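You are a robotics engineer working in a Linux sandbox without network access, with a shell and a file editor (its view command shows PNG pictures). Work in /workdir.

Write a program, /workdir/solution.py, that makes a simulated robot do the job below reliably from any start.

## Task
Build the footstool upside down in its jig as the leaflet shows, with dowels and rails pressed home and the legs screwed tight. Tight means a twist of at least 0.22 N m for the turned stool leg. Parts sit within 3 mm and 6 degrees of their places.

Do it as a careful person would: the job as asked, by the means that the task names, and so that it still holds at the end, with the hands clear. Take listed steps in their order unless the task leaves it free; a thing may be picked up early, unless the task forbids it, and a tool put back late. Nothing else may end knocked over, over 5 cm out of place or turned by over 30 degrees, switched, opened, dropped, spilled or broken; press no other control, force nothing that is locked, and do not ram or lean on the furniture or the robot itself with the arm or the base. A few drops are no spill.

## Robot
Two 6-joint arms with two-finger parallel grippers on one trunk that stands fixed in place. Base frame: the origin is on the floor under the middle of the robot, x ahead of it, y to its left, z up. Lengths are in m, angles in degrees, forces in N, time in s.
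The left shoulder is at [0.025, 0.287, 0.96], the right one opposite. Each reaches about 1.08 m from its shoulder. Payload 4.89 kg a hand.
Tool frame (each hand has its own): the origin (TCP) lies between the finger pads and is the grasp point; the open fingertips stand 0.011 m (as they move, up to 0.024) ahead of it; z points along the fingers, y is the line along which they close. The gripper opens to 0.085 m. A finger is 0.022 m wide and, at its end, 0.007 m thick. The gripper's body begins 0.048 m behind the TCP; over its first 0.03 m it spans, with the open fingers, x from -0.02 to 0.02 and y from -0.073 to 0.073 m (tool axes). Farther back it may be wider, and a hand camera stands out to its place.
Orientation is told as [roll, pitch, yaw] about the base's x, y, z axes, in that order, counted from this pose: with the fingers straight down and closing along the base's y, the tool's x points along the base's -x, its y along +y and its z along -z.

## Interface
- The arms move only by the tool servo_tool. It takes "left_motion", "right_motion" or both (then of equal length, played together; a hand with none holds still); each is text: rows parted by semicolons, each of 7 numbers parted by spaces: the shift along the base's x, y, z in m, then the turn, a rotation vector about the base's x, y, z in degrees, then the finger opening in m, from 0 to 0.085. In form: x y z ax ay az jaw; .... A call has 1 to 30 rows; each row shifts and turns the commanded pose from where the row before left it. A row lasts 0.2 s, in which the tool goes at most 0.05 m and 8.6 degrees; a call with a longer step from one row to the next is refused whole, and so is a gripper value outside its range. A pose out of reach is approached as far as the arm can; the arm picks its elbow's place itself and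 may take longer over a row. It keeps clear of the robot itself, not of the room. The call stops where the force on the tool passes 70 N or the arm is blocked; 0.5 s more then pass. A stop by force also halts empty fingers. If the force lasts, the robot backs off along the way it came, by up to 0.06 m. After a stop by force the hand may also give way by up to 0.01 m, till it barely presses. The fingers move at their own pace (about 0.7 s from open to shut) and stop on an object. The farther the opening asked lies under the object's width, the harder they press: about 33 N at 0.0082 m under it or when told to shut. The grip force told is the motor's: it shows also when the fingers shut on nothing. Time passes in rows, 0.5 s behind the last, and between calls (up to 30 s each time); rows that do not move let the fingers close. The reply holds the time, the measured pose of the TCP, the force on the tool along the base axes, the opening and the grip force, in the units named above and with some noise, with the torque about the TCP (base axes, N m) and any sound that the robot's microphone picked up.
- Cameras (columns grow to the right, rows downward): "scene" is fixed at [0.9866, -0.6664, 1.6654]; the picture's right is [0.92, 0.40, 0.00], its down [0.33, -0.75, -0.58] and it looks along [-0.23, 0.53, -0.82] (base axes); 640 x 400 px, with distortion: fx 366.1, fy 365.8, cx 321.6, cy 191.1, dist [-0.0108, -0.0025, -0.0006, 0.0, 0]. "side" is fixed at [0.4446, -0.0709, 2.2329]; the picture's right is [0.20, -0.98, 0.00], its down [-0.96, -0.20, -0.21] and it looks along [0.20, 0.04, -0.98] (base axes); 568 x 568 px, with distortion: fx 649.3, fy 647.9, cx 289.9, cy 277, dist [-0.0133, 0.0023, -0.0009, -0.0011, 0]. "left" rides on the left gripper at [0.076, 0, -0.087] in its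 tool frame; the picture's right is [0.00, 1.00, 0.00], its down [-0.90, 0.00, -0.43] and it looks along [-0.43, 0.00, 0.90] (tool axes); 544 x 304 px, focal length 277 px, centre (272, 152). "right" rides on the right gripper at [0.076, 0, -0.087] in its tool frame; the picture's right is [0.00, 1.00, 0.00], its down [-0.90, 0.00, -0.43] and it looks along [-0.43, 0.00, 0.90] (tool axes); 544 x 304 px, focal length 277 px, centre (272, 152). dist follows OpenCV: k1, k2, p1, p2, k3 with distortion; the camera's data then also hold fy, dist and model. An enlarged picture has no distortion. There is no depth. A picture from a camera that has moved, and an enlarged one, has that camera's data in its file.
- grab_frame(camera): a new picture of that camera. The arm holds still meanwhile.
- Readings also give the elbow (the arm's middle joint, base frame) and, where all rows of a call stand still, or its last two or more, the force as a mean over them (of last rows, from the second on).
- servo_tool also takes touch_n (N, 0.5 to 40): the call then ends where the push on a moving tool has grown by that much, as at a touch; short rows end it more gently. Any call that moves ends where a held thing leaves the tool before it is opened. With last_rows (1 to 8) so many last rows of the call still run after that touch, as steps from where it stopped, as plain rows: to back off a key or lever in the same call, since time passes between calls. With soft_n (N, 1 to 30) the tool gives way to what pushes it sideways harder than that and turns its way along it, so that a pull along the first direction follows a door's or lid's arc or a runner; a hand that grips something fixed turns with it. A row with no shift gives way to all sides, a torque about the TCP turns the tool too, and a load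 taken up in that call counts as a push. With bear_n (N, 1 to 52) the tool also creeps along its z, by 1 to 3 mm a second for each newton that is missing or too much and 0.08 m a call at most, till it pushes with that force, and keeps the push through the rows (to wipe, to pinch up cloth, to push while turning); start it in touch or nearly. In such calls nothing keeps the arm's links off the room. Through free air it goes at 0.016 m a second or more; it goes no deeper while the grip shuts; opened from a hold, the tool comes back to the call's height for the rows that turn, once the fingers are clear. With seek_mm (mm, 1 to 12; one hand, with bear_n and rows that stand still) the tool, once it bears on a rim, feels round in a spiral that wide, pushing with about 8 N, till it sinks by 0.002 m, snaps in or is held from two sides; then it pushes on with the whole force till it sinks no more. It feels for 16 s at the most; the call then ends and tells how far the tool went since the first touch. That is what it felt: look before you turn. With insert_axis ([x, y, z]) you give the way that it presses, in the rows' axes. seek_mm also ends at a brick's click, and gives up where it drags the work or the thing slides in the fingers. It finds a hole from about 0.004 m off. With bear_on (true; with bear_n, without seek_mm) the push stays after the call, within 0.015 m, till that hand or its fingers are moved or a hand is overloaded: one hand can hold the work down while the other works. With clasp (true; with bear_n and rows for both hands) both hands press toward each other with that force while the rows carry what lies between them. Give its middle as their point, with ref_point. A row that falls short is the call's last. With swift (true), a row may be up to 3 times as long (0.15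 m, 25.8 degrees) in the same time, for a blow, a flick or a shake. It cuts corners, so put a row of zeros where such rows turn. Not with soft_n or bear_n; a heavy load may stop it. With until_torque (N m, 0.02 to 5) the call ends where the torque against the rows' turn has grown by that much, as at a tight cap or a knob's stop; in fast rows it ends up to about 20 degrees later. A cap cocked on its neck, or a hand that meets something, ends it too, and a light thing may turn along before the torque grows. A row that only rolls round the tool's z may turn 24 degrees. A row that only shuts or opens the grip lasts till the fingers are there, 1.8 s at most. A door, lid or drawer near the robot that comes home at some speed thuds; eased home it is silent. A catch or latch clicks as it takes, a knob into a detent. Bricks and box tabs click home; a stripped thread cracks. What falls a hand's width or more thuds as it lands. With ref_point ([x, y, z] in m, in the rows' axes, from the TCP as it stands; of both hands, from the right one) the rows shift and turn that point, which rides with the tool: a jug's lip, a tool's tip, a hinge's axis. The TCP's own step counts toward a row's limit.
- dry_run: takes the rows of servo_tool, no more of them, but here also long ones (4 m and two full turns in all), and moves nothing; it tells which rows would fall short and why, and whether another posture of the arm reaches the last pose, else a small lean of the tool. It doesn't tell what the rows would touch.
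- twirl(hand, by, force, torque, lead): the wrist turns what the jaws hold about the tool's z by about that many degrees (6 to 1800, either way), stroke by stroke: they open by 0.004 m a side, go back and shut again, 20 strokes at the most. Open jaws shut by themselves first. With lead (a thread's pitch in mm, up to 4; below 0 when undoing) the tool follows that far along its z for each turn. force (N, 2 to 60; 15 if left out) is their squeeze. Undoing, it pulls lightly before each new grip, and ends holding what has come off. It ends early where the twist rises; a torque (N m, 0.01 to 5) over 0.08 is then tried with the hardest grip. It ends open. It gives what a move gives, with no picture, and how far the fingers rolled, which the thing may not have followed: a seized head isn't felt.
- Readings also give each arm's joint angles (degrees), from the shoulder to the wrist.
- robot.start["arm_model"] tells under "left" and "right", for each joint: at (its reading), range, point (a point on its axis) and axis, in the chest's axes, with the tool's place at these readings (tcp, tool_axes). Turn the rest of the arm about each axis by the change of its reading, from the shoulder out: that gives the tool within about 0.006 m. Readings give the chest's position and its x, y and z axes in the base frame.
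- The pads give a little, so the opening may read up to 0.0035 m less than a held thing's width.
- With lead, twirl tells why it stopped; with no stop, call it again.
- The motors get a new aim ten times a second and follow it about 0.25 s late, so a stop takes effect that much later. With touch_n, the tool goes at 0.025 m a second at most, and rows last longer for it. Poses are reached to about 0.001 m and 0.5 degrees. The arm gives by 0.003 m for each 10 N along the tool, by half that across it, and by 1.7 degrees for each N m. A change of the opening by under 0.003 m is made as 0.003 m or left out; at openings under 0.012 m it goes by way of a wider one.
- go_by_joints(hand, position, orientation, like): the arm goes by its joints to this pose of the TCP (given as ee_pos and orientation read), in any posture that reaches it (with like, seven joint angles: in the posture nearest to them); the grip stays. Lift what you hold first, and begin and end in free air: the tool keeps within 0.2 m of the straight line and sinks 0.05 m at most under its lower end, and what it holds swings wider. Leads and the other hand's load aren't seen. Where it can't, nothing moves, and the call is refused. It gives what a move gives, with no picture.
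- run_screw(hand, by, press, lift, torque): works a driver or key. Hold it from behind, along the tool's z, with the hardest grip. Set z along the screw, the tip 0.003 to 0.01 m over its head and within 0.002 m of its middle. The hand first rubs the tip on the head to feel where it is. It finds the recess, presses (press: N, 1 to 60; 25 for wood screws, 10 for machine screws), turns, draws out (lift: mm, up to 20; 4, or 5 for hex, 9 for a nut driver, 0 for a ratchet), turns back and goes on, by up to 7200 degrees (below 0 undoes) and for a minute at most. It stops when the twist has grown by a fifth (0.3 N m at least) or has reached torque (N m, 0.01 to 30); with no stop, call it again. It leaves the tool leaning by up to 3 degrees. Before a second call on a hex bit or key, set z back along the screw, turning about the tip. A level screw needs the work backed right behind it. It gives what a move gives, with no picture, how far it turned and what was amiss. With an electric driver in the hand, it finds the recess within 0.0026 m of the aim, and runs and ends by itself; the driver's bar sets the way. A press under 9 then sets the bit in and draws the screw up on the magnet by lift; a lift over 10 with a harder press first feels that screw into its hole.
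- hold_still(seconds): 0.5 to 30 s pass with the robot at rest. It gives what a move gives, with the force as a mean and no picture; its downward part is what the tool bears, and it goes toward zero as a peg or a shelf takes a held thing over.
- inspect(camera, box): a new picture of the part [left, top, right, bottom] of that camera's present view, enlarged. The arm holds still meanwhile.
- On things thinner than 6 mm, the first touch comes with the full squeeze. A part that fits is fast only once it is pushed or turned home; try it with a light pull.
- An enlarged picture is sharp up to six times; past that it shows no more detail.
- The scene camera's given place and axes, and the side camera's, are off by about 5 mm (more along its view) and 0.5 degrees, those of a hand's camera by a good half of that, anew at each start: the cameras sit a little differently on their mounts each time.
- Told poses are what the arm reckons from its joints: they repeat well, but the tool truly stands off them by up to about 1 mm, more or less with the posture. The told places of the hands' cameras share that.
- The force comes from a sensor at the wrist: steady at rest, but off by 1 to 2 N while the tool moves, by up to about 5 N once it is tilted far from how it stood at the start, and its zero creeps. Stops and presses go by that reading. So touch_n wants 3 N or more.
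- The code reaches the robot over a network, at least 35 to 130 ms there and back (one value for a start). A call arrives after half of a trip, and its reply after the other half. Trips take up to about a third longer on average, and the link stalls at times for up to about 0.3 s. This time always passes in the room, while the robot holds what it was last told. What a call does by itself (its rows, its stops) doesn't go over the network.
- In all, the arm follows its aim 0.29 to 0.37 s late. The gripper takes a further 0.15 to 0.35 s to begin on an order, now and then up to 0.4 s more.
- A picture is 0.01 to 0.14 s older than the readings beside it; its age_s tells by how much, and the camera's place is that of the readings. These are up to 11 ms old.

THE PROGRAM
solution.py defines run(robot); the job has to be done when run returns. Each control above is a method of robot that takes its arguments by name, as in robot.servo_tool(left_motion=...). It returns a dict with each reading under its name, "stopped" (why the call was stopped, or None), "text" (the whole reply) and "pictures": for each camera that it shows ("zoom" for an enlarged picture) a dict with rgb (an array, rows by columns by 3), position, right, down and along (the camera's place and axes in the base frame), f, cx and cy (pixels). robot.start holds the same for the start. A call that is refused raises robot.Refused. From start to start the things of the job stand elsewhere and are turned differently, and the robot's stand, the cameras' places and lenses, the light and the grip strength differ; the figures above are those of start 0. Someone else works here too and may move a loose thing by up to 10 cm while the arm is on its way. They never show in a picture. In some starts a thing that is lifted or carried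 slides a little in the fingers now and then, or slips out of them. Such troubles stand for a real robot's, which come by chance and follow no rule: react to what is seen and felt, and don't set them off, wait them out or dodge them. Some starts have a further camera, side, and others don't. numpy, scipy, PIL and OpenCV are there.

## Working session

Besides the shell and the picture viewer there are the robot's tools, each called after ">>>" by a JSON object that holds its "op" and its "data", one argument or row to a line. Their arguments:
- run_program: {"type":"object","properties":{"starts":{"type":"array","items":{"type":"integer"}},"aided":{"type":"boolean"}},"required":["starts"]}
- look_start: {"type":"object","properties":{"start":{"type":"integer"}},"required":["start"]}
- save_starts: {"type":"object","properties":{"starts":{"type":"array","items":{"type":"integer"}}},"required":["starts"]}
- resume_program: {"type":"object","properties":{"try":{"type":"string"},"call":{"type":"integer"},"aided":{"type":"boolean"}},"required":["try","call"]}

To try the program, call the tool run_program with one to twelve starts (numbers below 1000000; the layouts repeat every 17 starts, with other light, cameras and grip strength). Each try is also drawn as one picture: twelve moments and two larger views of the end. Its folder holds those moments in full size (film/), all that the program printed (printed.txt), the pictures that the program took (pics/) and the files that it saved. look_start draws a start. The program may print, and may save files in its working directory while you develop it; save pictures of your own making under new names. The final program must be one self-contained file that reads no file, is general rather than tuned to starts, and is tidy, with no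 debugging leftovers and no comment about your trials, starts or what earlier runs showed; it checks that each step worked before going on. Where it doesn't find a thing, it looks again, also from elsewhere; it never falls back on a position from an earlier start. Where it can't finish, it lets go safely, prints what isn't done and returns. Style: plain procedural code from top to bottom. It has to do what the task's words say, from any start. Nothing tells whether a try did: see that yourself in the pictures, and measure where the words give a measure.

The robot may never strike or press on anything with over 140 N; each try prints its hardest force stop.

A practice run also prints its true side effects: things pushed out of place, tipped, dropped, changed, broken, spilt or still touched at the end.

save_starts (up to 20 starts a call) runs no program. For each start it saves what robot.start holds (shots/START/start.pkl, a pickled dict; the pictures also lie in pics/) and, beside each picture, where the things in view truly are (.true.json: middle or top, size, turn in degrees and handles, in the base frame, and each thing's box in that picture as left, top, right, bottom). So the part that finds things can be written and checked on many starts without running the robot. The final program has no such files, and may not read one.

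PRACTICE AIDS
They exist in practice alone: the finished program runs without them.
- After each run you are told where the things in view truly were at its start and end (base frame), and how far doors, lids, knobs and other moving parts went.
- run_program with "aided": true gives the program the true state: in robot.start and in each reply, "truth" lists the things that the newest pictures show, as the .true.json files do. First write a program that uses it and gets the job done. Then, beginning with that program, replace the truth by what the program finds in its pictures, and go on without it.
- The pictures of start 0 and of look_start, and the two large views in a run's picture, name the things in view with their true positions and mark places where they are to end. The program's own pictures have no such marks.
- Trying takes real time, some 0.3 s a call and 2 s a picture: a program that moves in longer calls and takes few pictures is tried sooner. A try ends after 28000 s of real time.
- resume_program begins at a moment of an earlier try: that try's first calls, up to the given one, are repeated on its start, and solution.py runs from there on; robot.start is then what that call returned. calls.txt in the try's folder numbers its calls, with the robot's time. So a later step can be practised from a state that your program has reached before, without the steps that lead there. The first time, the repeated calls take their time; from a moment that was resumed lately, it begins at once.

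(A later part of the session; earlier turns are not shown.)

View /workdir/v/a.png

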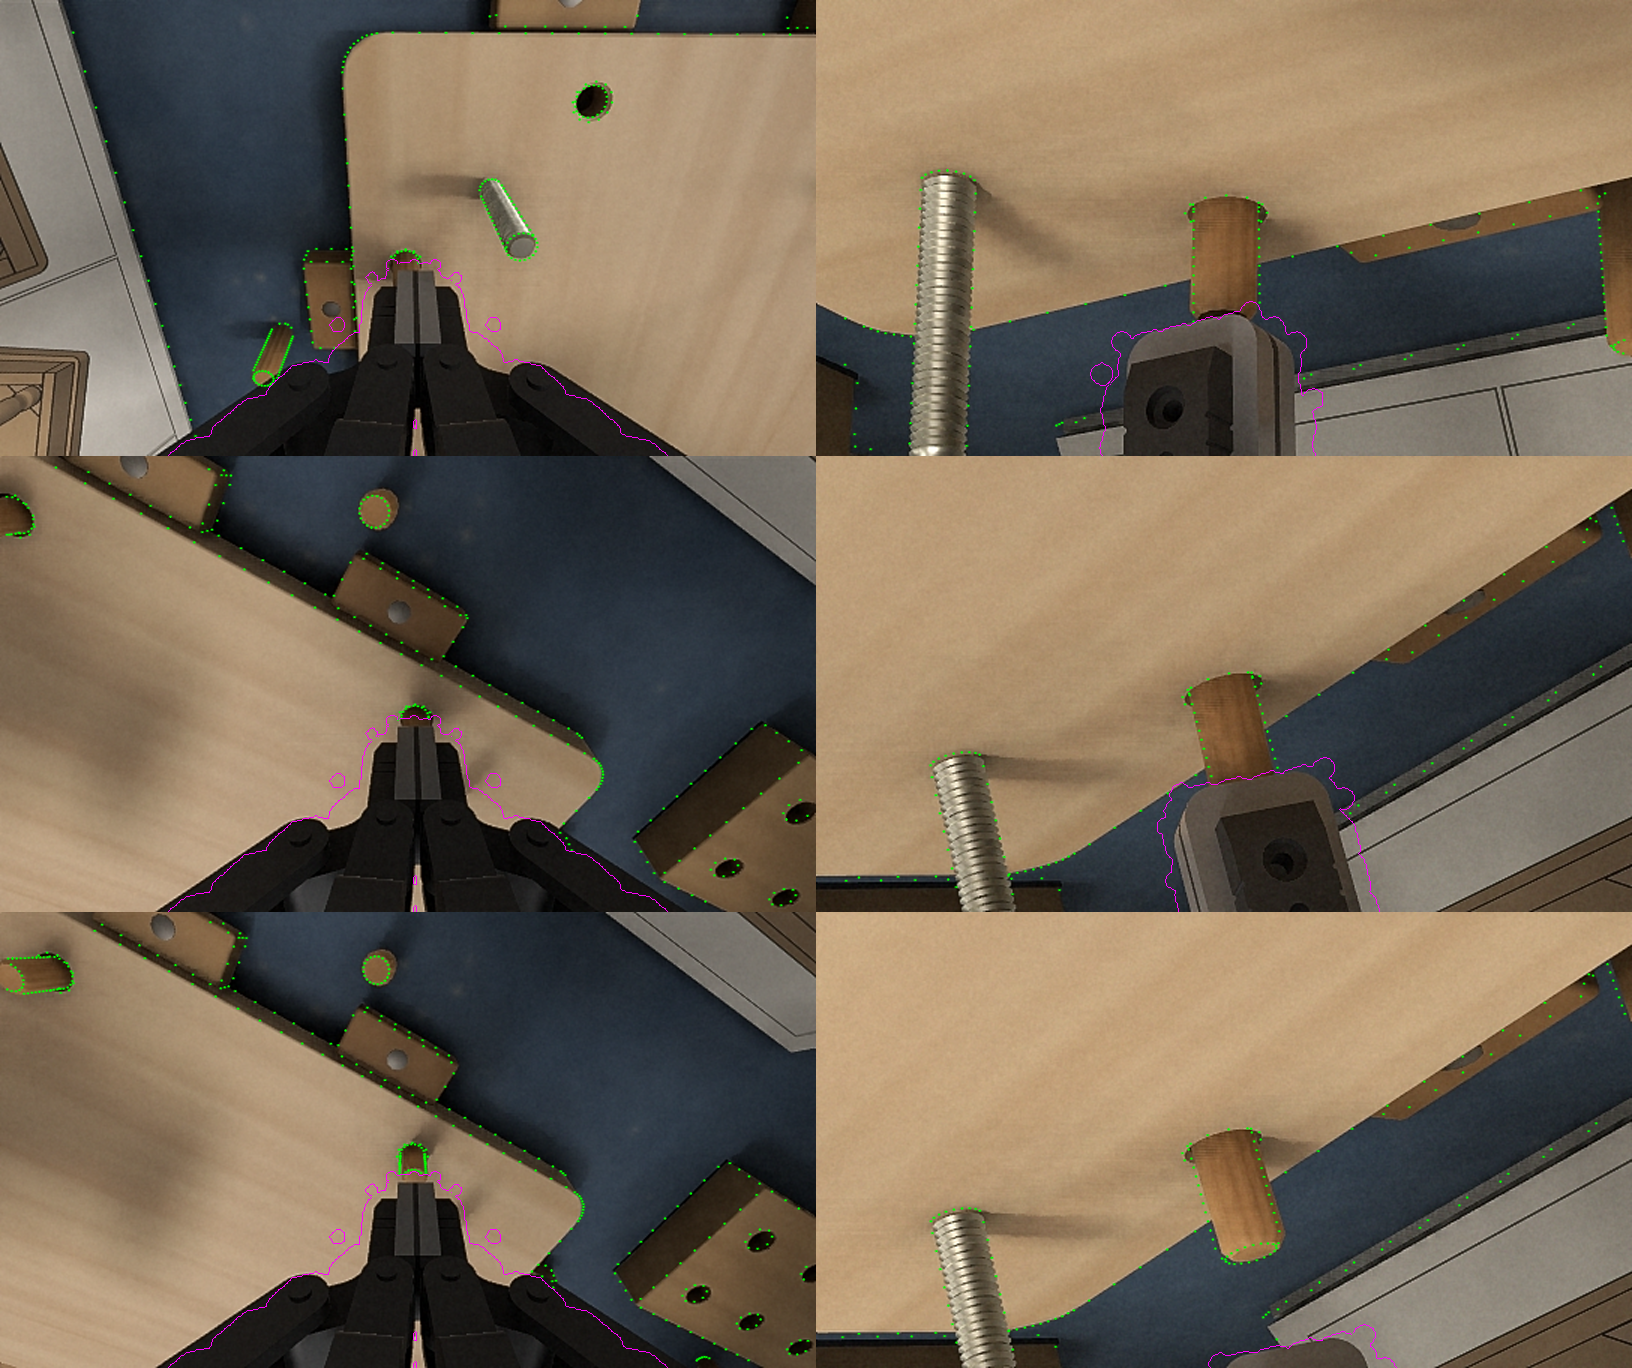

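```bash
cd /workdir; ls; wc -l src/*; ls runs 2>/dev/null | tail; ls dev
```

```text
data
dev
pics
runs
shots
solution.py
src
start0
v
  242 src/10_geometry.py
  327 src/20_robot.py
   94 src/30_views.py
  148 src/40_fitting.py
  220 src/50_finding.py
  135 src/55_stock.py
  347 src/60_planning.py
  285 src/70_handling.py
  122 src/80_run.py
 1920 total
017_start11
017_start12
017_start14
017_start15
017_start16
017_start3
017_start4
017_start5
017_start7
017_start8
base.py
build.py
cal3.pkl
collect.py
dims.py
ed.py
fake.py
hooks.py
lg.sh
lib.py
m1.py
m2.py
m3.py
maps.py
pre_drag.py
rec.py
sheet.py
t1.py
t10.py
t2.py
t3.py
t4.py
t5.py
t6.py
t7.py
t8.py
t9.py
top.py
```

```bash
cd /workdir; cat src/10_geometry.py src/20_robot.py src/30_views.py
```

```text
"""Builds the footstool upside down in its jig: dowels, rails, corner blocks, legs.

The hand cameras are calibrated on the seat and find every part by fitting its outline in many
pictures. Grips and paths are checked against that model of the bench. While one hand sets a part,
the other one's camera watches from the side. Lengths are in metres, angles in degrees, and poses
are 4 x 4 matrices in the base frame.
"""
import functools
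from types import SimpleNamespace

import cv2
import numpy as np
from scipy.spatial.transform import Rotation

HANDS = ("left", "right")
OTHER = {"left": "right", "right": "left"}
UP = np.array([0.0, 0.0, 1.0])
OPEN = 0.085
BENCH_HEIGHT = 0.74

# The kit, in the seat's frame: origin in the middle of its upturned face, y along its length.
SEAT_THICKNESS = 0.018
HOLES = [(a * x, b * y) for x, y in ((0.10, 0.07), (0.04, 0.13)) for a in (1, -1) for b in (1, -1)]
STUDS = [(a * 0.07, b * 0.10) for a in (1, -1) for b in (1, -1)]
STUD_HEIGHT = 0.043
DOWEL_HEIGHT = 0.0175
RAIL_HEIGHT = 0.034
BLOCK_HEIGHT = 0.031
LEG_LENGTH = 0.150
THREAD_PITCH = 0.00125
TIGHT = 0.22

job = SimpleNamespace()


class Trouble(Exception):
    """A step did not work. It is raised with what went wrong, and where on the bench."""


# ---------------------------------------------------------------- geometry

def pose(position=(0, 0, 0), turn=(0, 0, 0)):
    """The pose with this position and this rotation vector."""
    result = np.eye(4)
    result[:3, :3] = Rotation.from_rotvec(turn, degrees=True).as_matrix()
    result[:3, 3] = position
    return result


def inverse(frame):
    return np.linalg.inv(frame)


def apply(frame, points):
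    """Points carried by one pose, or by each of a stack of poses."""
    return np.asarray(points) @ np.swapaxes(frame[..., :3, :3], -1, -2) + (
        frame[..., None, :3, 3] if frame.ndim > 2 else frame[:3, 3])


def shifted(frame, by):
    result = frame.copy()
    result[..., :3, 3] += by
    return result


def backed(tools, by):
    """Tool poses drawn back along the fingers."""
    return tools @ pose((0, 0, -by))


def turned(frame, turn, about):
    return pose(about, turn) @ pose(-np.asarray(about)) @ frame


def turn_between(start, end):
    return Rotation.from_matrix(end[:3, :3] @ start[:3, :3].T).as_rotvec(degrees=True)


def length(vectors):
    return np.linalg.norm(vectors, axis=-1)


def unit(vectors):
    return vectors / np.maximum(length(vectors), 1e-12)[..., None]


def dot(a, b):
    return np.sum(a * b, axis=-1)


def circle(count):
    """Unit vectors spread evenly round the z axis."""
    angles = np.arange(count) * 2 * np.pi / count
    return np.stack([np.cos(angles), np.sin(angles), 0 * angles], axis=1)


def grid(*axes):
    return np.stack(np.meshgrid(*axes, indexing="ij"), axis=-1).reshape(-1, len(axes))


# ---------------------------------------------------------------- shapes

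# A shape's solid is bounded by planes with these normals. Its edges are rows of a point, the
# edge's direction and the normals of the two faces that meet there.
FACETS = np.vstack([circle(16), unit(circle(16) + UP), unit(circle(16) - UP), UP, -UP])


def line_edges(start, end, face, other_face, spacing):
    count = max(3, int(length(end - start) / spacing))
    return [[start + (end - start) * (k + 0.5) / count, unit(end - start), face, other_face]
            for k in range(count)]


def ring_edges(middle, radius, face, other_face, count=20):
    """A level ring; the faces' normals are given as (outward, upward)."""
    return [[middle + radius * out, np.cross(UP, out), unit(face[0] * out + face[1] * UP),
             unit(other_face[0] * out + other_face[1] * UP)] for out in circle(count)]


def bore_edges(middle, radius, chamfer, side=1):
    """The two rims of a chamfered hole in a face that looks up (side 1) or down (side -1)."""
    middle = np.array(middle, dtype=float)
    return (ring_edges(middle, radius + chamfer, (0, side), (0, side), 12)
            + ring_edges(middle - side * chamfer * UP, radius, (-1, side), (-1, side)))


def make_shape(corners, edges, core, profile=()):
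    """Core points lie a little inside the shape, all over it."""
    return SimpleNamespace(corners=corners, radius=length(corners).max(), edges=np.array(edges), core=core,
                           bounds=(corners @ FACETS.T).max(axis=0), profile=np.array(profile))


def prism(outline, low, high, spacing=0.006, marks=()):
    """An upright prism over a counter-clockwise outline, with further edges on its faces."""
    ring = np.array([[x, y, 0.0] for x, y in outline])
    following = np.roll(ring, -1, axis=0)
    sides = unit(np.cross(following - ring, UP))
    edges = []
    for a, b, side, before in zip(ring, following, sides, np.roll(sides, 1, axis=0)):
        edges += line_edges(a + high * UP, b + high * UP, UP, side, spacing)
        edges += line_edges(a + low * UP, b + low * UP, -UP, side, spacing)
        if side @ before < 0.8:
            edges += line_edges(a + low * UP, a + high * UP, side, before, 0.005)
    core = np.array([point - 0.002 * (face + other_face) for point, _, face, other_face in edges[::3]])
    return make_shape(np.vstack([ring + low * UP, ring + high * UP]), edges + list(marks), core)


def box(x, y, z, spacing=0.006, marks=()):
    outline = [(x / 2, y / 2), (-x / 2, y / 2), (-x / 2, -y / 2), (x / 2, -y / 2)]
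    return prism(outline, -z / 2, z / 2, spacing, marks)


def lathe(outline, spacing, marks=()):
    """A turned shape from (height, radius) pairs; its profile holds these and their normals."""
    heights, radii = np.array(outline).T
    along = np.arange(heights[0] + spacing / 2, heights[-1], spacing)
    slope = (np.interp(along + 0.0003, heights, radii) - np.interp(along - 0.0003, heights, radii)) / 0.0006
    normals = unit(np.stack([np.ones_like(slope), -slope], axis=1))
    edges = (ring_edges(heights[0] * UP, radii[0], (0, -1), normals[0])
             + ring_edges(heights[-1] * UP, radii[-1], (0, 1), normals[-1]) + list(marks))
    corners = np.vstack([radius * circle(16) + height * UP for height, radius in outline])
    profile = np.column_stack([along, np.interp(along, heights, radii), normals])
    core = np.vstack([(radius - 0.002) * circle(6) + height * UP for height, radius, _, _ in profile[1:-1:3]])
    return make_shape(corners, edges, core, profile)


def rail(size, holes):
    marks = [edge for x in (-holes, holes) for edge in bore_edges((x, 0, -RAIL_HEIGHT / 2), 0.0052, 0.001, -1)]
    return box(size, 0.02, RAIL_HEIGHT, 0.008, marks)


def seat():
    outline = [np.sign(circle(4)[k] + circle(4)[(k + 1) % 4])[:2] * (0.108, 0.138) + 0.012 * out[:2]
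               for k in range(4) for out in np.roll(circle(16), -4 * k, axis=0)[:5]]
    marks = [edge for x, y in HOLES for edge in bore_edges((x, y, 0), 0.0051, 0.0012)]
    return prism(outline, -SEAT_THICKNESS, 0, 0.008, marks)


SHAPES = {
    "seat": seat(),
    "stud": lathe([(-STUD_HEIGHT / 2, 0.004), (STUD_HEIGHT / 2, 0.004)], 0.003),
    "stop": box(0.019, 0.044, 0.011),
    "dowel holder": box(0.076, 0.150, 0.0236, 0.008, [
        edge for x, y in grid((-0.0185, 0.0185), np.arange(-1.5, 2) * 0.037)
        for edge in ring_edges(np.array([x, y, 0.0118]), 0.0055, (0, 1), (0, 1), 8)]),
    "leg holder": box(0.267, 0.060, 0.018, 0.008),
    "peg": lathe([(-0.005, 0.0033), (0.005, 0.0033)], 0.003),
    "leaflet": box(0.299, 0.422, 0.004, 0.012),
    "dowel": lathe([(-0.015, 0.004), (-0.0135, 0.005), (0.0135, 0.005), (0.015, 0.004)], 0.0015),
    "long rail": rail(0.280, 0.07),
    "short rail": rail(0.179, 0.04),
    "block": prism([(-0.0422, -0.0142), (0.0422, -0.0142), (0.0072, 0.0208), (-0.0072, 0.0208)],
                   -BLOCK_HEIGHT / 2, BLOCK_HEIGHT / 2, 0.004,
                   [edge for side in (1, -1)
                    for edge in bore_edges((0, 0, side * BLOCK_HEIGHT / 2), 0.0048, 0.001, side)]),
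    "leg": lathe([(height / 1000 - LEG_LENGTH / 2, radius / 1000) for height, radius in (
        (0, 15.5), (3, 16.8), (8, 17.2), (17, 17.2), (21, 16.2), (26, 14.0), (31, 15.1), (38, 16.9),
        (46, 17.3), (55, 17.4), (118, 14.0), (128, 13.3), (136, 14.5), (143, 14.7), (150, 12.5))], 0.003),
}
PARTS = {"dowel": 8, "long rail": 2, "short rail": 2, "block": 4, "leg": 4}


def new_thing(kind, frame):
    return SimpleNamespace(kind=kind, shape=SHAPES[kind], pose=frame, score=1.0, fittings=[], tried=[], shifts=0,
                           stances={})


def without(things, *left_out):
    return [thing for thing in things if not any(thing is other for other in left_out)]


def stool():
    """The seat with its studs and the parts that are on it so far."""
    return [job.seat, *job.seat.fittings[:len(STUDS)], *(place.part for place in job.places if place.part)]


def loose(*kinds):
    return [thing for thing in without(job.things, *stool()) if thing.kind in (kinds or PARTS)]


def distance(thing, points):
    """How far points lie outside a thing; negative inside it."""
    return (apply(inverse(thing.pose), points) @ FACETS.T - thing.shape.bounds).max(axis=-1)


def hidden(points, eye, things):
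    """Which points cannot be seen from the eye because one of the things is in the way."""
    result = np.zeros(len(points), dtype=bool)
    rays = points - eye
    for thing in things:
        to_middle = thing.pose[:3, 3] - eye
        share = np.clip(rays @ to_middle / dot(rays, rays), 0, 1)
        near = np.flatnonzero(length(share[:, None] * rays - to_middle) < thing.shape.radius)
        if len(near):
            room = thing.shape.bounds - 0.0003 - FACETS @ apply(inverse(thing.pose), eye)
            speed = rays[near] @ thing.pose[:3, :3] @ FACETS.T + 1e-12
            enter = np.where(speed < 0, room / speed, 0).max(axis=1)
            leave = np.where(speed > 0, room / speed, 1 - 0.001 / length(rays[near])[:, None]).min(axis=1)
            result[near] |= enter < leave
    return result


# ---------------------------------------------------------------- the robot's body

BASE = {"left": np.array([0.06, 0.42, 0.96]), "right": np.array([0.06, -0.42, 0.96])}
MIRROR = {"left": -1, "right": 1}
UPPER_ARM, FOREARM, WRIST_OFFSET, WRIST, TOOL = 0.425, 0.392, 0.134, 0.100, 0.242
JOINT_RANGE = np.radians([[-100, -85, 7, 15, 25, -171], [100, 108, 158, 255, 155, 171]])
CAMERA = pose((0.0764, 0, -0.0866), (0, -25.5, 0)) @ pose(turn=(0, 0, 90))
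FINGERS_DOWN = pose(turn=(0, 180, 0))


def arm_layout(hand, joints):
    """The tool's poses, and points along the arm's links, for rows of joint angles in radians."""
    swing, shoulder, elbow, pitch, tilt, roll = np.asarray(joints).T[..., None]
    side = MIRROR[hand]
    ahead = np.cos(swing) * (1, 0, 0) + np.sin(swing) * (0, side, 0)
    inward = side * np.cross(UP, ahead)
    lean = shoulder + elbow - pitch
    wrist_axis = np.cos(lean) * ahead - np.sin(lean) * UP
    z = np.cos(tilt) * inward - np.sin(tilt) * (np.cos(lean) * UP + np.sin(lean) * ahead)
    x = -np.cos(roll) * wrist_axis - side * np.sin(roll) * np.cross(z, wrist_axis)
    at_elbow = BASE[hand] + UPPER_ARM * (np.sin(shoulder) * ahead + np.cos(shoulder) * UP)
    at_wrist = at_elbow + FOREARM * (np.sin(shoulder + elbow) * ahead + np.cos(shoulder + elbow) * UP)
    at_hand = at_wrist + WRIST_OFFSET * inward + WRIST * wrist_axis
    tools = np.zeros(x.shape[:-1] + (4, 4))
    tools[..., :3, :] = np.stack([x, np.cross(z, x), z, at_hand + TOOL * z], axis=-1)
    tools[..., 3, 3] = 1
    links = [(BASE[hand] + 0.138 * inward, at_elbow + 0.138 * inward, 0.065, 7),
             (at_elbow, at_wrist, 0.052, 9),
             (at_wrist - 0.03 * inward, at_wrist + 0.06 * inward, 0.05, 3),
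             (at_hand - 0.13 * wrist_axis, at_hand - 0.05 * wrist_axis, 0.048, 3),
             (at_hand - 0.03 * z, at_hand + 0.06 * z, 0.047, 3)]
    centres = np.stack([a + (b - a) * k for a, b, _, count in links for k in np.linspace(0, 1, count)], axis=-2)
    return tools, centres, np.concatenate([[radius] * count for _, _, radius, count in links])


def solve_arm(hand, tools):
    """Joint angles for a stack of tool poses, with the elbow up, and which of them can be reached."""
    side, z = MIRROR[hand], tools[..., :3, 2]
    at_hand = tools[..., :3, 3] - TOOL * z - BASE[hand]
    swing = (np.arctan2(side * at_hand[..., 1], at_hand[..., 0])
             - np.arcsin(np.minimum(WRIST_OFFSET / length(at_hand[..., :2]), 1)))
    ahead = np.stack([np.cos(swing), side * np.sin(swing), 0 * swing], axis=-1)
    tilt = np.arccos(np.clip(side * dot(z, np.cross(UP, ahead)), -1, 1))
    lean = np.arctan2(-dot(z, ahead), -z[..., 2])
    out, high = dot(at_hand, ahead) - WRIST * np.cos(lean), at_hand[..., 2] + WRIST * np.sin(lean)
    elbow = np.arccos(np.clip((out ** 2 + high ** 2 - UPPER_ARM ** 2 - FOREARM ** 2)
                              / (2 * UPPER_ARM * FOREARM), -1, 1))
    shoulder = np.arctan2(out, high) - np.arctan2(FOREARM * np.sin(elbow), UPPER_ARM + FOREARM * np.cos(elbow))
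    wrist_axis = np.cos(lean)[..., None] * ahead - np.sin(lean)[..., None] * UP
    x = tools[..., :3, 0]
    roll = np.arctan2(-side * dot(x, np.cross(z, wrist_axis)), -dot(x, wrist_axis))
    joints = np.stack([swing, shoulder, elbow, shoulder + elbow - lean, tilt, roll], axis=-1)
    return joints, np.all((joints > JOINT_RANGE[0]) & (joints < JOINT_RANGE[1]), axis=-1)


def fingertip(opening):
    """How far the fingertips stand ahead of the TCP."""
    return np.sqrt(0.057 ** 2 - (opening / 2 - 0.0054) ** 2) - 0.0327


def packed(low, high, radius):
    """Balls (x, y, z, radius) that fill a box, and its corners as points."""
    axes = [np.linspace(a + radius, b - radius, int(np.ceil(max(b - a - 2 * radius, 0) / (1.5 * radius) - 0.01)) + 1)
            for a, b in zip(low, high)]
    return np.vstack([grid(*axes, [radius]), grid(*zip(low, high), [0])])


@functools.lru_cache(None)
def gripper_balls(opening):
    """The gripper as balls in its tool frame."""
    y, tip = opening / 2, fingertip(opening)
    elbow = np.array([0, 0.056 + 0.1 * opening, -0.064 - 0.27 * opening, 0.009])
    knuckle = np.array([0, y + 0.024, tip - 0.048, 0.009])
    finger = np.vstack([packed((-0.011, y, tip - 0.0375), (0.011, y + 0.007, tip), 0.0035),
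                        packed((-0.0105, y + 0.003, tip - 0.04), (0.0105, y + 0.013, tip - 0.007), 0.005),
                        packed((-0.018, y + 0.002, tip - 0.056), (0.018, y + 0.018, tip - 0.039), 0.008),
                        np.linspace(knuckle, elbow, 5),
                        grid((-0.011, 0.011), [(y + 0.02) / 2], [(tip - 0.135) / 2], [0.009])])
    return np.vstack([finger, finger * (1, -1, 1, 1),
                      [(0, 0, -0.066, 0.02), (0, 0.02, -0.072, 0.022), (0, -0.02, -0.072, 0.022)],
                      grid([0], (-0.025, 0.025), [-0.09], [0.021]), grid([0], [0], (-0.125, -0.15), [0.042]),
                      packed((-0.054, -0.018, -0.124), (-0.03, 0.018, -0.082), 0.012),
                      [(0.082, 0, -0.1, 0.021), (0.055, 0, -0.115, 0.01)]])


def robot_balls(hand):
< truncated lines 329-351 >
..._front - centres[..., 0]
    return (np.maximum(centres[..., 2] - job.bench_z, ahead_of_bench) - radii).min(axis=-1)


def arm_clearance(hand, joints, opening, things, load=None, other_arm=True):
    """For rows of joint angles, how clear the arm, its gripper and a load (points) are of everything."""
    tools, links, link_radii = arm_layout(hand, joints)
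    points, sizes = gripper_balls(opening)[:, :3], gripper_balls(opening)[:, 3]
    coarse, sizes = sizes > 0.0075, sizes + 0.003 * (points[:, 2] < -0.02)
    if load is not None:
        points, sizes = np.vstack([points, load]), np.append(sizes, np.full(len(load), 0.002))
        coarse = np.append(coarse, np.arange(len(load)) % 4 == 0)
    in_hand = apply(tools, points)
    centres, radii = np.concatenate([links, in_hand], axis=1), np.append(link_radii + 0.008, sizes)
    gaps = [clearance(centres, radii, things), bench_clearance(centres, radii),
            balls_apart(in_hand[:, coarse], sizes[coarse], links[:, :17], link_radii[:17])]
    if other_arm:
        theirs, their_sizes = robot_balls(OTHER[hand])
        coarse, their_coarse = np.append(link_radii > 0, coarse), their_sizes > 0.0075
        gaps.append(balls_apart(centres[:, coarse], radii[coarse],
                                theirs[None, their_coarse], their_sizes[their_coarse]) - 0.025)
    return np.min(gaps, axis=0)


def balls_apart(centres, radii, other_centres, other_radii):
    """For rows of two sets of balls, the least gap between the sets."""
    squares = (dot(centres, centres)[:, :, None] + dot(other_centres, other_centres)[:, None]
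               - 2 * centres @ other_centres.transpose(0, 2, 1))
    return (np.sqrt(np.abs(squares)) - radii[:, None] - other_radii).min(axis=(1, 2))


# ---------------------------------------------------------------- moving

RISES = (0, 0.03, 0.06, 0.1, 0.15, 0.21, 0.28)


def tool_now(hand):
    frame = pose(job.reading[hand + "_ee_pos"])
    frame[:3, :3] = Rotation.from_euler("xyz", job.reading[hand + "_orientation"], degrees=True).as_matrix()
    return frame @ FINGERS_DOWN


def joints_now(hand):
    return solve_arm(hand, tool_now(hand))[0]


def holds(hand):
    return job.hold is not None and job.hold.hand == hand


def send(hand, steps, **options):
    """Plays rows of shift and turn, and tells why they were stopped, if they were."""
    for first in range(0, len(steps), 30):
        rows = "; ".join(" ".join(f"{value:.6f}" for value in (*step, job.opening[hand]))
                         for step in steps[first:first + 30])
        job.reading = job.robot.servo_tool(**{hand + "_motion": rows}, **options)
        stopped, hold = job.reading["stopped"], job.hold
        job.snapped = job.snapped or "snap" in job.reading["text"]
        if hold:
            hold.part.pose = tool_now(hold.hand) @ inverse(hold.grip)
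            if "left the tool" in (stopped or "") or job.reading[hold.hand + "_grip_width"] < hold.width - 0.006:
                job.hold, job.things = None, without(job.things, hold.part)
                raise Trouble(f"a {hold.part.kind} slipped out of the fingers", hold.part.pose[:3, 3])
        if stopped:
            return stopped
    return None


def still(rows):
    return [np.zeros(6)] * rows


def steps_through(tools, stride=0.035, swing=7.5):
    """Rows that lead straight from each pose to the next."""
    steps = []
    for start, end in zip(tools, tools[1:]):
        step = np.concatenate([end[:3, 3] - start[:3, 3], turn_between(start, end)])
        count = int(max(length(step[:3]) / stride, length(step[3:]) / swing)) + 1
        steps += [step / count] * count
    return steps


def move(hand, tool, stride=0.02, **options):
    """Moves the tool straight to a pose."""
    return send(hand, steps_through([tool_now(hand), tool], stride) + still(1), **options)


def set_opening(hand, opening):
    job.opening[hand] = opening
    send(hand, still(3))


def between(hand, start, end, stride):
    """Joint angles evenly along a joint-space line, with the tool about a stride apart."""
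    tools = arm_layout(hand, np.linspace(start, end, 9))[0]
    travel = length(np.diff(tools[:, :3, 3], axis=0)).max() / stride
    swing = max(length(turn_between(a, b)) for a, b in zip(tools, tools[1:])) / (stride * 220)
    return np.linspace(start, end, int(8 * max(travel, swing)) + 2)


def exits(hand, joints, least):
    """Ways out of a pose, as corners in joint space: straight up, or first back along the fingers or toward
    the shoulder. They rise by the least height or more, drawn in as far as the arm's reach needs."""
    tool = arm_layout(hand, joints)[0]
    inward = unit((BASE[hand] - tool[:3, 3]) * (1, 1, 0))

    def corner(frame):
        options, reached = solve_arm(hand, np.array([shifted(frame, k * inward) for k in np.arange(0, 0.2, 0.01)]))
        return options[reached.argmax()] if reached.any() and np.any(frame != tool) else joints

    return [[joints, corner(first), corner(shifted(first, (least + rise) * UP))]
            for first in (tool, backed(tool, 0.07), shifted(tool, 0.12 * inward), shifted(tool, 0.24 * inward))
            for rise in RISES]


def find_path(hand, start, goal, opening, things, load=None, other_arm=True):
    """The corners of a clear path in joint space, or None. A load stays low and over the bench; an empty
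    hand crosses above all the parts, as they may have been moved."""
    ends = arm_layout(hand, [start, goal])[0][:, :3, 3]
    end_gaps = arm_clearance(hand, [start, goal], opening, things, load, other_arm)
    crosses = load is None and length(ends[1, :2] - ends[0, :2]) > 0.12
    least = np.maximum(job.bench_z + LEG_LENGTH + 0.06 - ends[:, 2], 0) * crosses
    outs, ins = exits(hand, start, least[0]), exits(hand, goal, least[1])
    routes = [outs[a] + ins[b][::-1] for a, b in sorted(np.ndindex(len(RISES), len(RISES)), key=sum)]
    detours = []
    for k, (a, b) in enumerate(job.chance.integers(len(outs), size=(120, 2)) // np.tile([[1], [4]], (60, 1))):
        middle = (outs[a][-1] + ins[b][-1]) / 2 + job.chance.normal(0, (0.15, 0.15, 0.3, 0.3, 0.2, 0.6))
        detours.append(outs[a] + [np.clip(middle, *JOINT_RANGE)] * (k % 2) + ins[b][::-1])
    routes += sorted(detours, key=lambda route: length(np.diff(route, axis=0)).sum())
    verdicts = {}

    def stretch_is_clear(a, b, margin):
        key = a.tobytes(), b.tobytes()
        if key not in verdicts:
            joints = between(hand, a, b, 0.012)
            tools = arm_layout(hand, joints)[0]
            allowed = (end_gaps - 0.002 + 0.1 * length(tools[:, None, :3, 3] - ends)).min(axis=1)
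            verdicts[key] = arm_clearance(hand, joints, opening, things, load, other_arm), allowed, tools
        gaps, allowed, tools = verdicts[key]
        over_bench = load is None or tools[:, 0, 3].min() > min(job.bench_front + 0.06, ends[:, 0].min() - 0.03)
        return over_bench and np.all(gaps >= np.minimum(allowed, margin))

    for margin in (0.025, 0.01, 0.004):
        for route in routes:
            route = [corner for k, corner in enumerate(route) if k == 0 or np.any(corner != route[k - 1])]
            stretches = sorted(zip(route, route[1:]), key=lambda ends: length(ends[1] - ends[0]))
            if all(stretch_is_clear(a, b, margin) for a, b in stretches):
                return route
    return None


def load_of(part, grip):
    """Points all over a part, in the frame of the tool that grips it."""
    return apply(inverse(grip), part.shape.core)


def go(hand, tool):
    """Takes the tool to a pose if there is a clear path, and tells whether there was."""
    goal, reached = solve_arm(hand, tool)
    things, load = job.things, None
    if holds(hand):
        things, load = without(things, job.hold.part), load_of(job.hold.part, job.hold.grip)
    elif job.reading[hand + "_grip_width"] > job.opening[hand] + 0.004:
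        send(hand, still(2))
    opening = max(job.opening[hand], job.reading[hand + "_grip_width"])
    if not reached or arm_clearance(hand, [goal], opening, [], load)[0] < 0:
        return False
    route = find_path(hand, joints_now(hand), goal, opening, things, load)
    if route is None:
        return False
    steps = []
    for a, b in zip(route, route[1:]):
        steps += steps_through(arm_layout(hand, between(hand, a, b, 0.03))[0]) + still(1)
    stopped = send(hand, steps)
    if stopped or length(tool_now(hand)[:3, 3] - tool[:3, 3]) > 0.01:
        raise Trouble(f"the {hand} arm did not get through: {stopped}", tool_now(hand)[:3, 3])
    return True


def park(hand):
    """Draws a hand back to its own side, short of the bench."""
    tool = pose((0.45, -0.5 * MIRROR[hand], job.bench_z + 0.3)) @ FINGERS_DOWN
    return length(tool_now(hand)[:3, 3] - tool[:3, 3]) < 0.02 or go(hand, tool)


def make_way(hand):
    """Parks the other arm; if this one hems it in, this one draws back first."""
    if park(OTHER[hand]):
        return True
    return (go(hand, shifted(tool_now(hand), 0.1 * UP)) if holds(hand) else park(hand)) and park(OTHER[hand])


def travel(hand, tool, room=0.0):
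    """Takes the tool to a pose; the other arm makes way if it is in the path or leaves too little room."""
    if arm_clearance(hand, [solve_arm(hand, tool)[0]], job.opening[hand], [])[0] < room:
        make_way(hand)
    if not (go(hand, tool) or make_way(hand) and go(hand, tool)):
        raise Trouble(f"the {hand} arm has no clear way", tool[:3, 3])


def aim_camera(hand, eyes, target):
    """Takes the camera to the first of the places that it can reach, looking at the target."""
    rolls = np.arange(-180, 180, 15)
    mounts = np.array([pose(turn=(0, 0, roll)) @ pose(turn=(-6, 0, 0)) @ inverse(CAMERA) for roll in rolls])
    for eye in eyes:
        along = unit(np.asarray(target) - eye)
        right = unit(np.cross((1, 0, 0.01) if along[2] < -0.75 else UP, along))
        camera = pose(eye)
        camera[:3, :3] = np.column_stack([right, np.cross(along, right), along])
        joints, reached = solve_arm(hand, camera @ mounts)
        if reached.any():
            reached[reached] = arm_clearance(hand, joints[reached], job.opening[hand], job.things) > 0.02
            cost = 0.3 * (length(joints - joints_now(hand)) + np.abs(np.sin(np.radians(rolls))))
            cost += np.abs(joints[:, 4] - np.pi / 2)
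            if reached.any() and go(hand, camera @ mounts[np.where(reached, cost, np.inf).argmin()]):
                return True
    return False


# ---------------------------------------------------------------- pictures

def camera_pose(view):
    return view.correction @ view.told @ job.mount[view.hand]


def project(view, points):
    """Pixels and depths of points."""
    local = apply(inverse(camera_pose(view)), points)
    depth = np.maximum(local[..., 2], 1e-4)
    return view.focal * local[..., :2] / depth[..., None] + view.centre, depth


def sample(image, pixels):
    """The image's values at pixels; zero outside it."""
    flat = np.resize(pixels.astype(np.float32), (pixels.size // 2048 + 1, 1024, 2))
    values = cv2.remap(image, flat, None, cv2.INTER_LINEAR).reshape(-1, *image.shape[2:])
    return values[:pixels.size // 2].reshape(pixels.shape[:-1] + image.shape[2:])


def read_picture(hand, picture):
    """A view: the picture's tones, slopes and warmth of colour, and how far off the robot covers it."""
    told = np.eye(4)
    told[:3, :3] = Rotation.from_matrix(np.column_stack([picture[k] for k in ("right", "down", "along")])).as_matrix()
    told[:3, 3] = tool_now(hand)[:3, 3] - apply(told, inverse(CAMERA)[:3, 3])
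    rgb = cv2.GaussianBlur(picture["rgb"].astype(np.float32), (0, 0), 0.7)
    view = SimpleNamespace(hand=hand, told=told, correction=np.eye(4), focal=picture["f"],
                           centre=np.array([picture["cx"], picture["cy"]]) - 0.5)
    view.tones = np.log(rgb + 40)
    level = cv2.GaussianBlur(rgb.mean(axis=2), (0, 0), 1.5)[..., None] + 40
    view.slopes = [cv2.Sobel(rgb, cv2.CV_32F, k, 1 - k, scale=1 / 8) / level for k in (1, 0)]
    view.robot = np.full(rgb.shape[:2], 9.0, dtype=np.float32)
    centres, radii = map(np.concatenate, zip(*map(robot_balls, HANDS)))
    depths = project(view, centres)[1]
    for k in np.argsort(-depths):
        if depths[k] > radii[k] + 0.012:
            rim = unit(np.cross(centres[k] - told[:3, 3], circle(12) @ told[:3, :3].T))
            outline = project(view, centres[k] + rim * (1.1 * radii[k] + 0.0015))[0]
            cv2.fillConvexPoly(view.robot, np.int32(np.clip(outline, -5000, 5000)), float(depths[k] - radii[k]))
    view.warmth = np.log((rgb[..., 0] + 4) / (rgb[..., 2] + 4))
    view.seen = view.robot > 8
    sort_colours(view)
    return view


def sort_colours(view):
    """Three masks: where the view is free of the robot, where it shows bare bench and where wood."""
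    warmth = view.warmth - job.bench_warmth[view.hand]
    view.masks = np.float32(np.dstack([view.seen, view.seen & (warmth < 0.22), view.seen & (warmth > 0.46)]))


def look(hand, target=None, radius=0.0):
    """A new view from a hand's camera; with a target, enlarged to a ball of that radius round it."""
    if target is None:
        return read_picture(hand, job.robot.grab_frame(camera=hand)["pictures"][hand])
    plain = job.plain[hand]
    size = np.array(plain["rgb"].shape[1::-1], dtype=float)
    local = apply(inverse(tool_now(hand) @ CAMERA @ job.mount[hand]), target)
    middle = plain["f"] * local[:2] / local[2] + (plain["cx"], plain["cy"])
    half = size / 2 * np.clip(plain["f"] * radius / local[2] / (size[1] / 2), 1 / 6, 1)
    middle = np.clip(middle, half, size - half)
    reply = job.robot.inspect(camera=hand, box=[*(middle - half).tolist(), *(middle + half).tolist()])
    return read_picture(hand, reply["pictures"]["zoom"])


def sweep(lanes, rows):
    """Views of the bench from above: for each lane (y) and row (the camera's x, the x looked at)."""
    views = []
    for hand in HANDS:
        own = [y for y in lanes if (y > 0.03) == (hand == "left")]
        if own:
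            make_way(hand)
        for k, (x, looked_at, aside) in enumerate(rows):
            for y in own[::1 if k % 2 else -1]:
                eyes = [np.array([x - back, y + aside, job.bench_z + 0.41]) for back in (0, 0.04, 0.08)]
                if aim_camera(hand, eyes, (looked_at, y + aside, job.bench_z)):
                    views.append(look(hand))
    return views


def look_round(point, height, hands=HANDS):
    """Views of a point from several sides."""
    views = []
    for hand in hands:
        make_way(hand)
        toward = unit((BASE[hand] - point) * (1, 1, 0))
        for yaw in (-55, 55) if len(hands) > 1 else (-110, -40, 40, 110):
            eyes = [point + apply(pose(turn=(0, 0, share * yaw)), 0.6 * rise * toward) + rise * UP
                    for rise in (height, height + 0.06, height + 0.12) for share in (1, 0.7)]
            if aim_camera(hand, eyes, point):
                views.append(look(hand))
    return views
```

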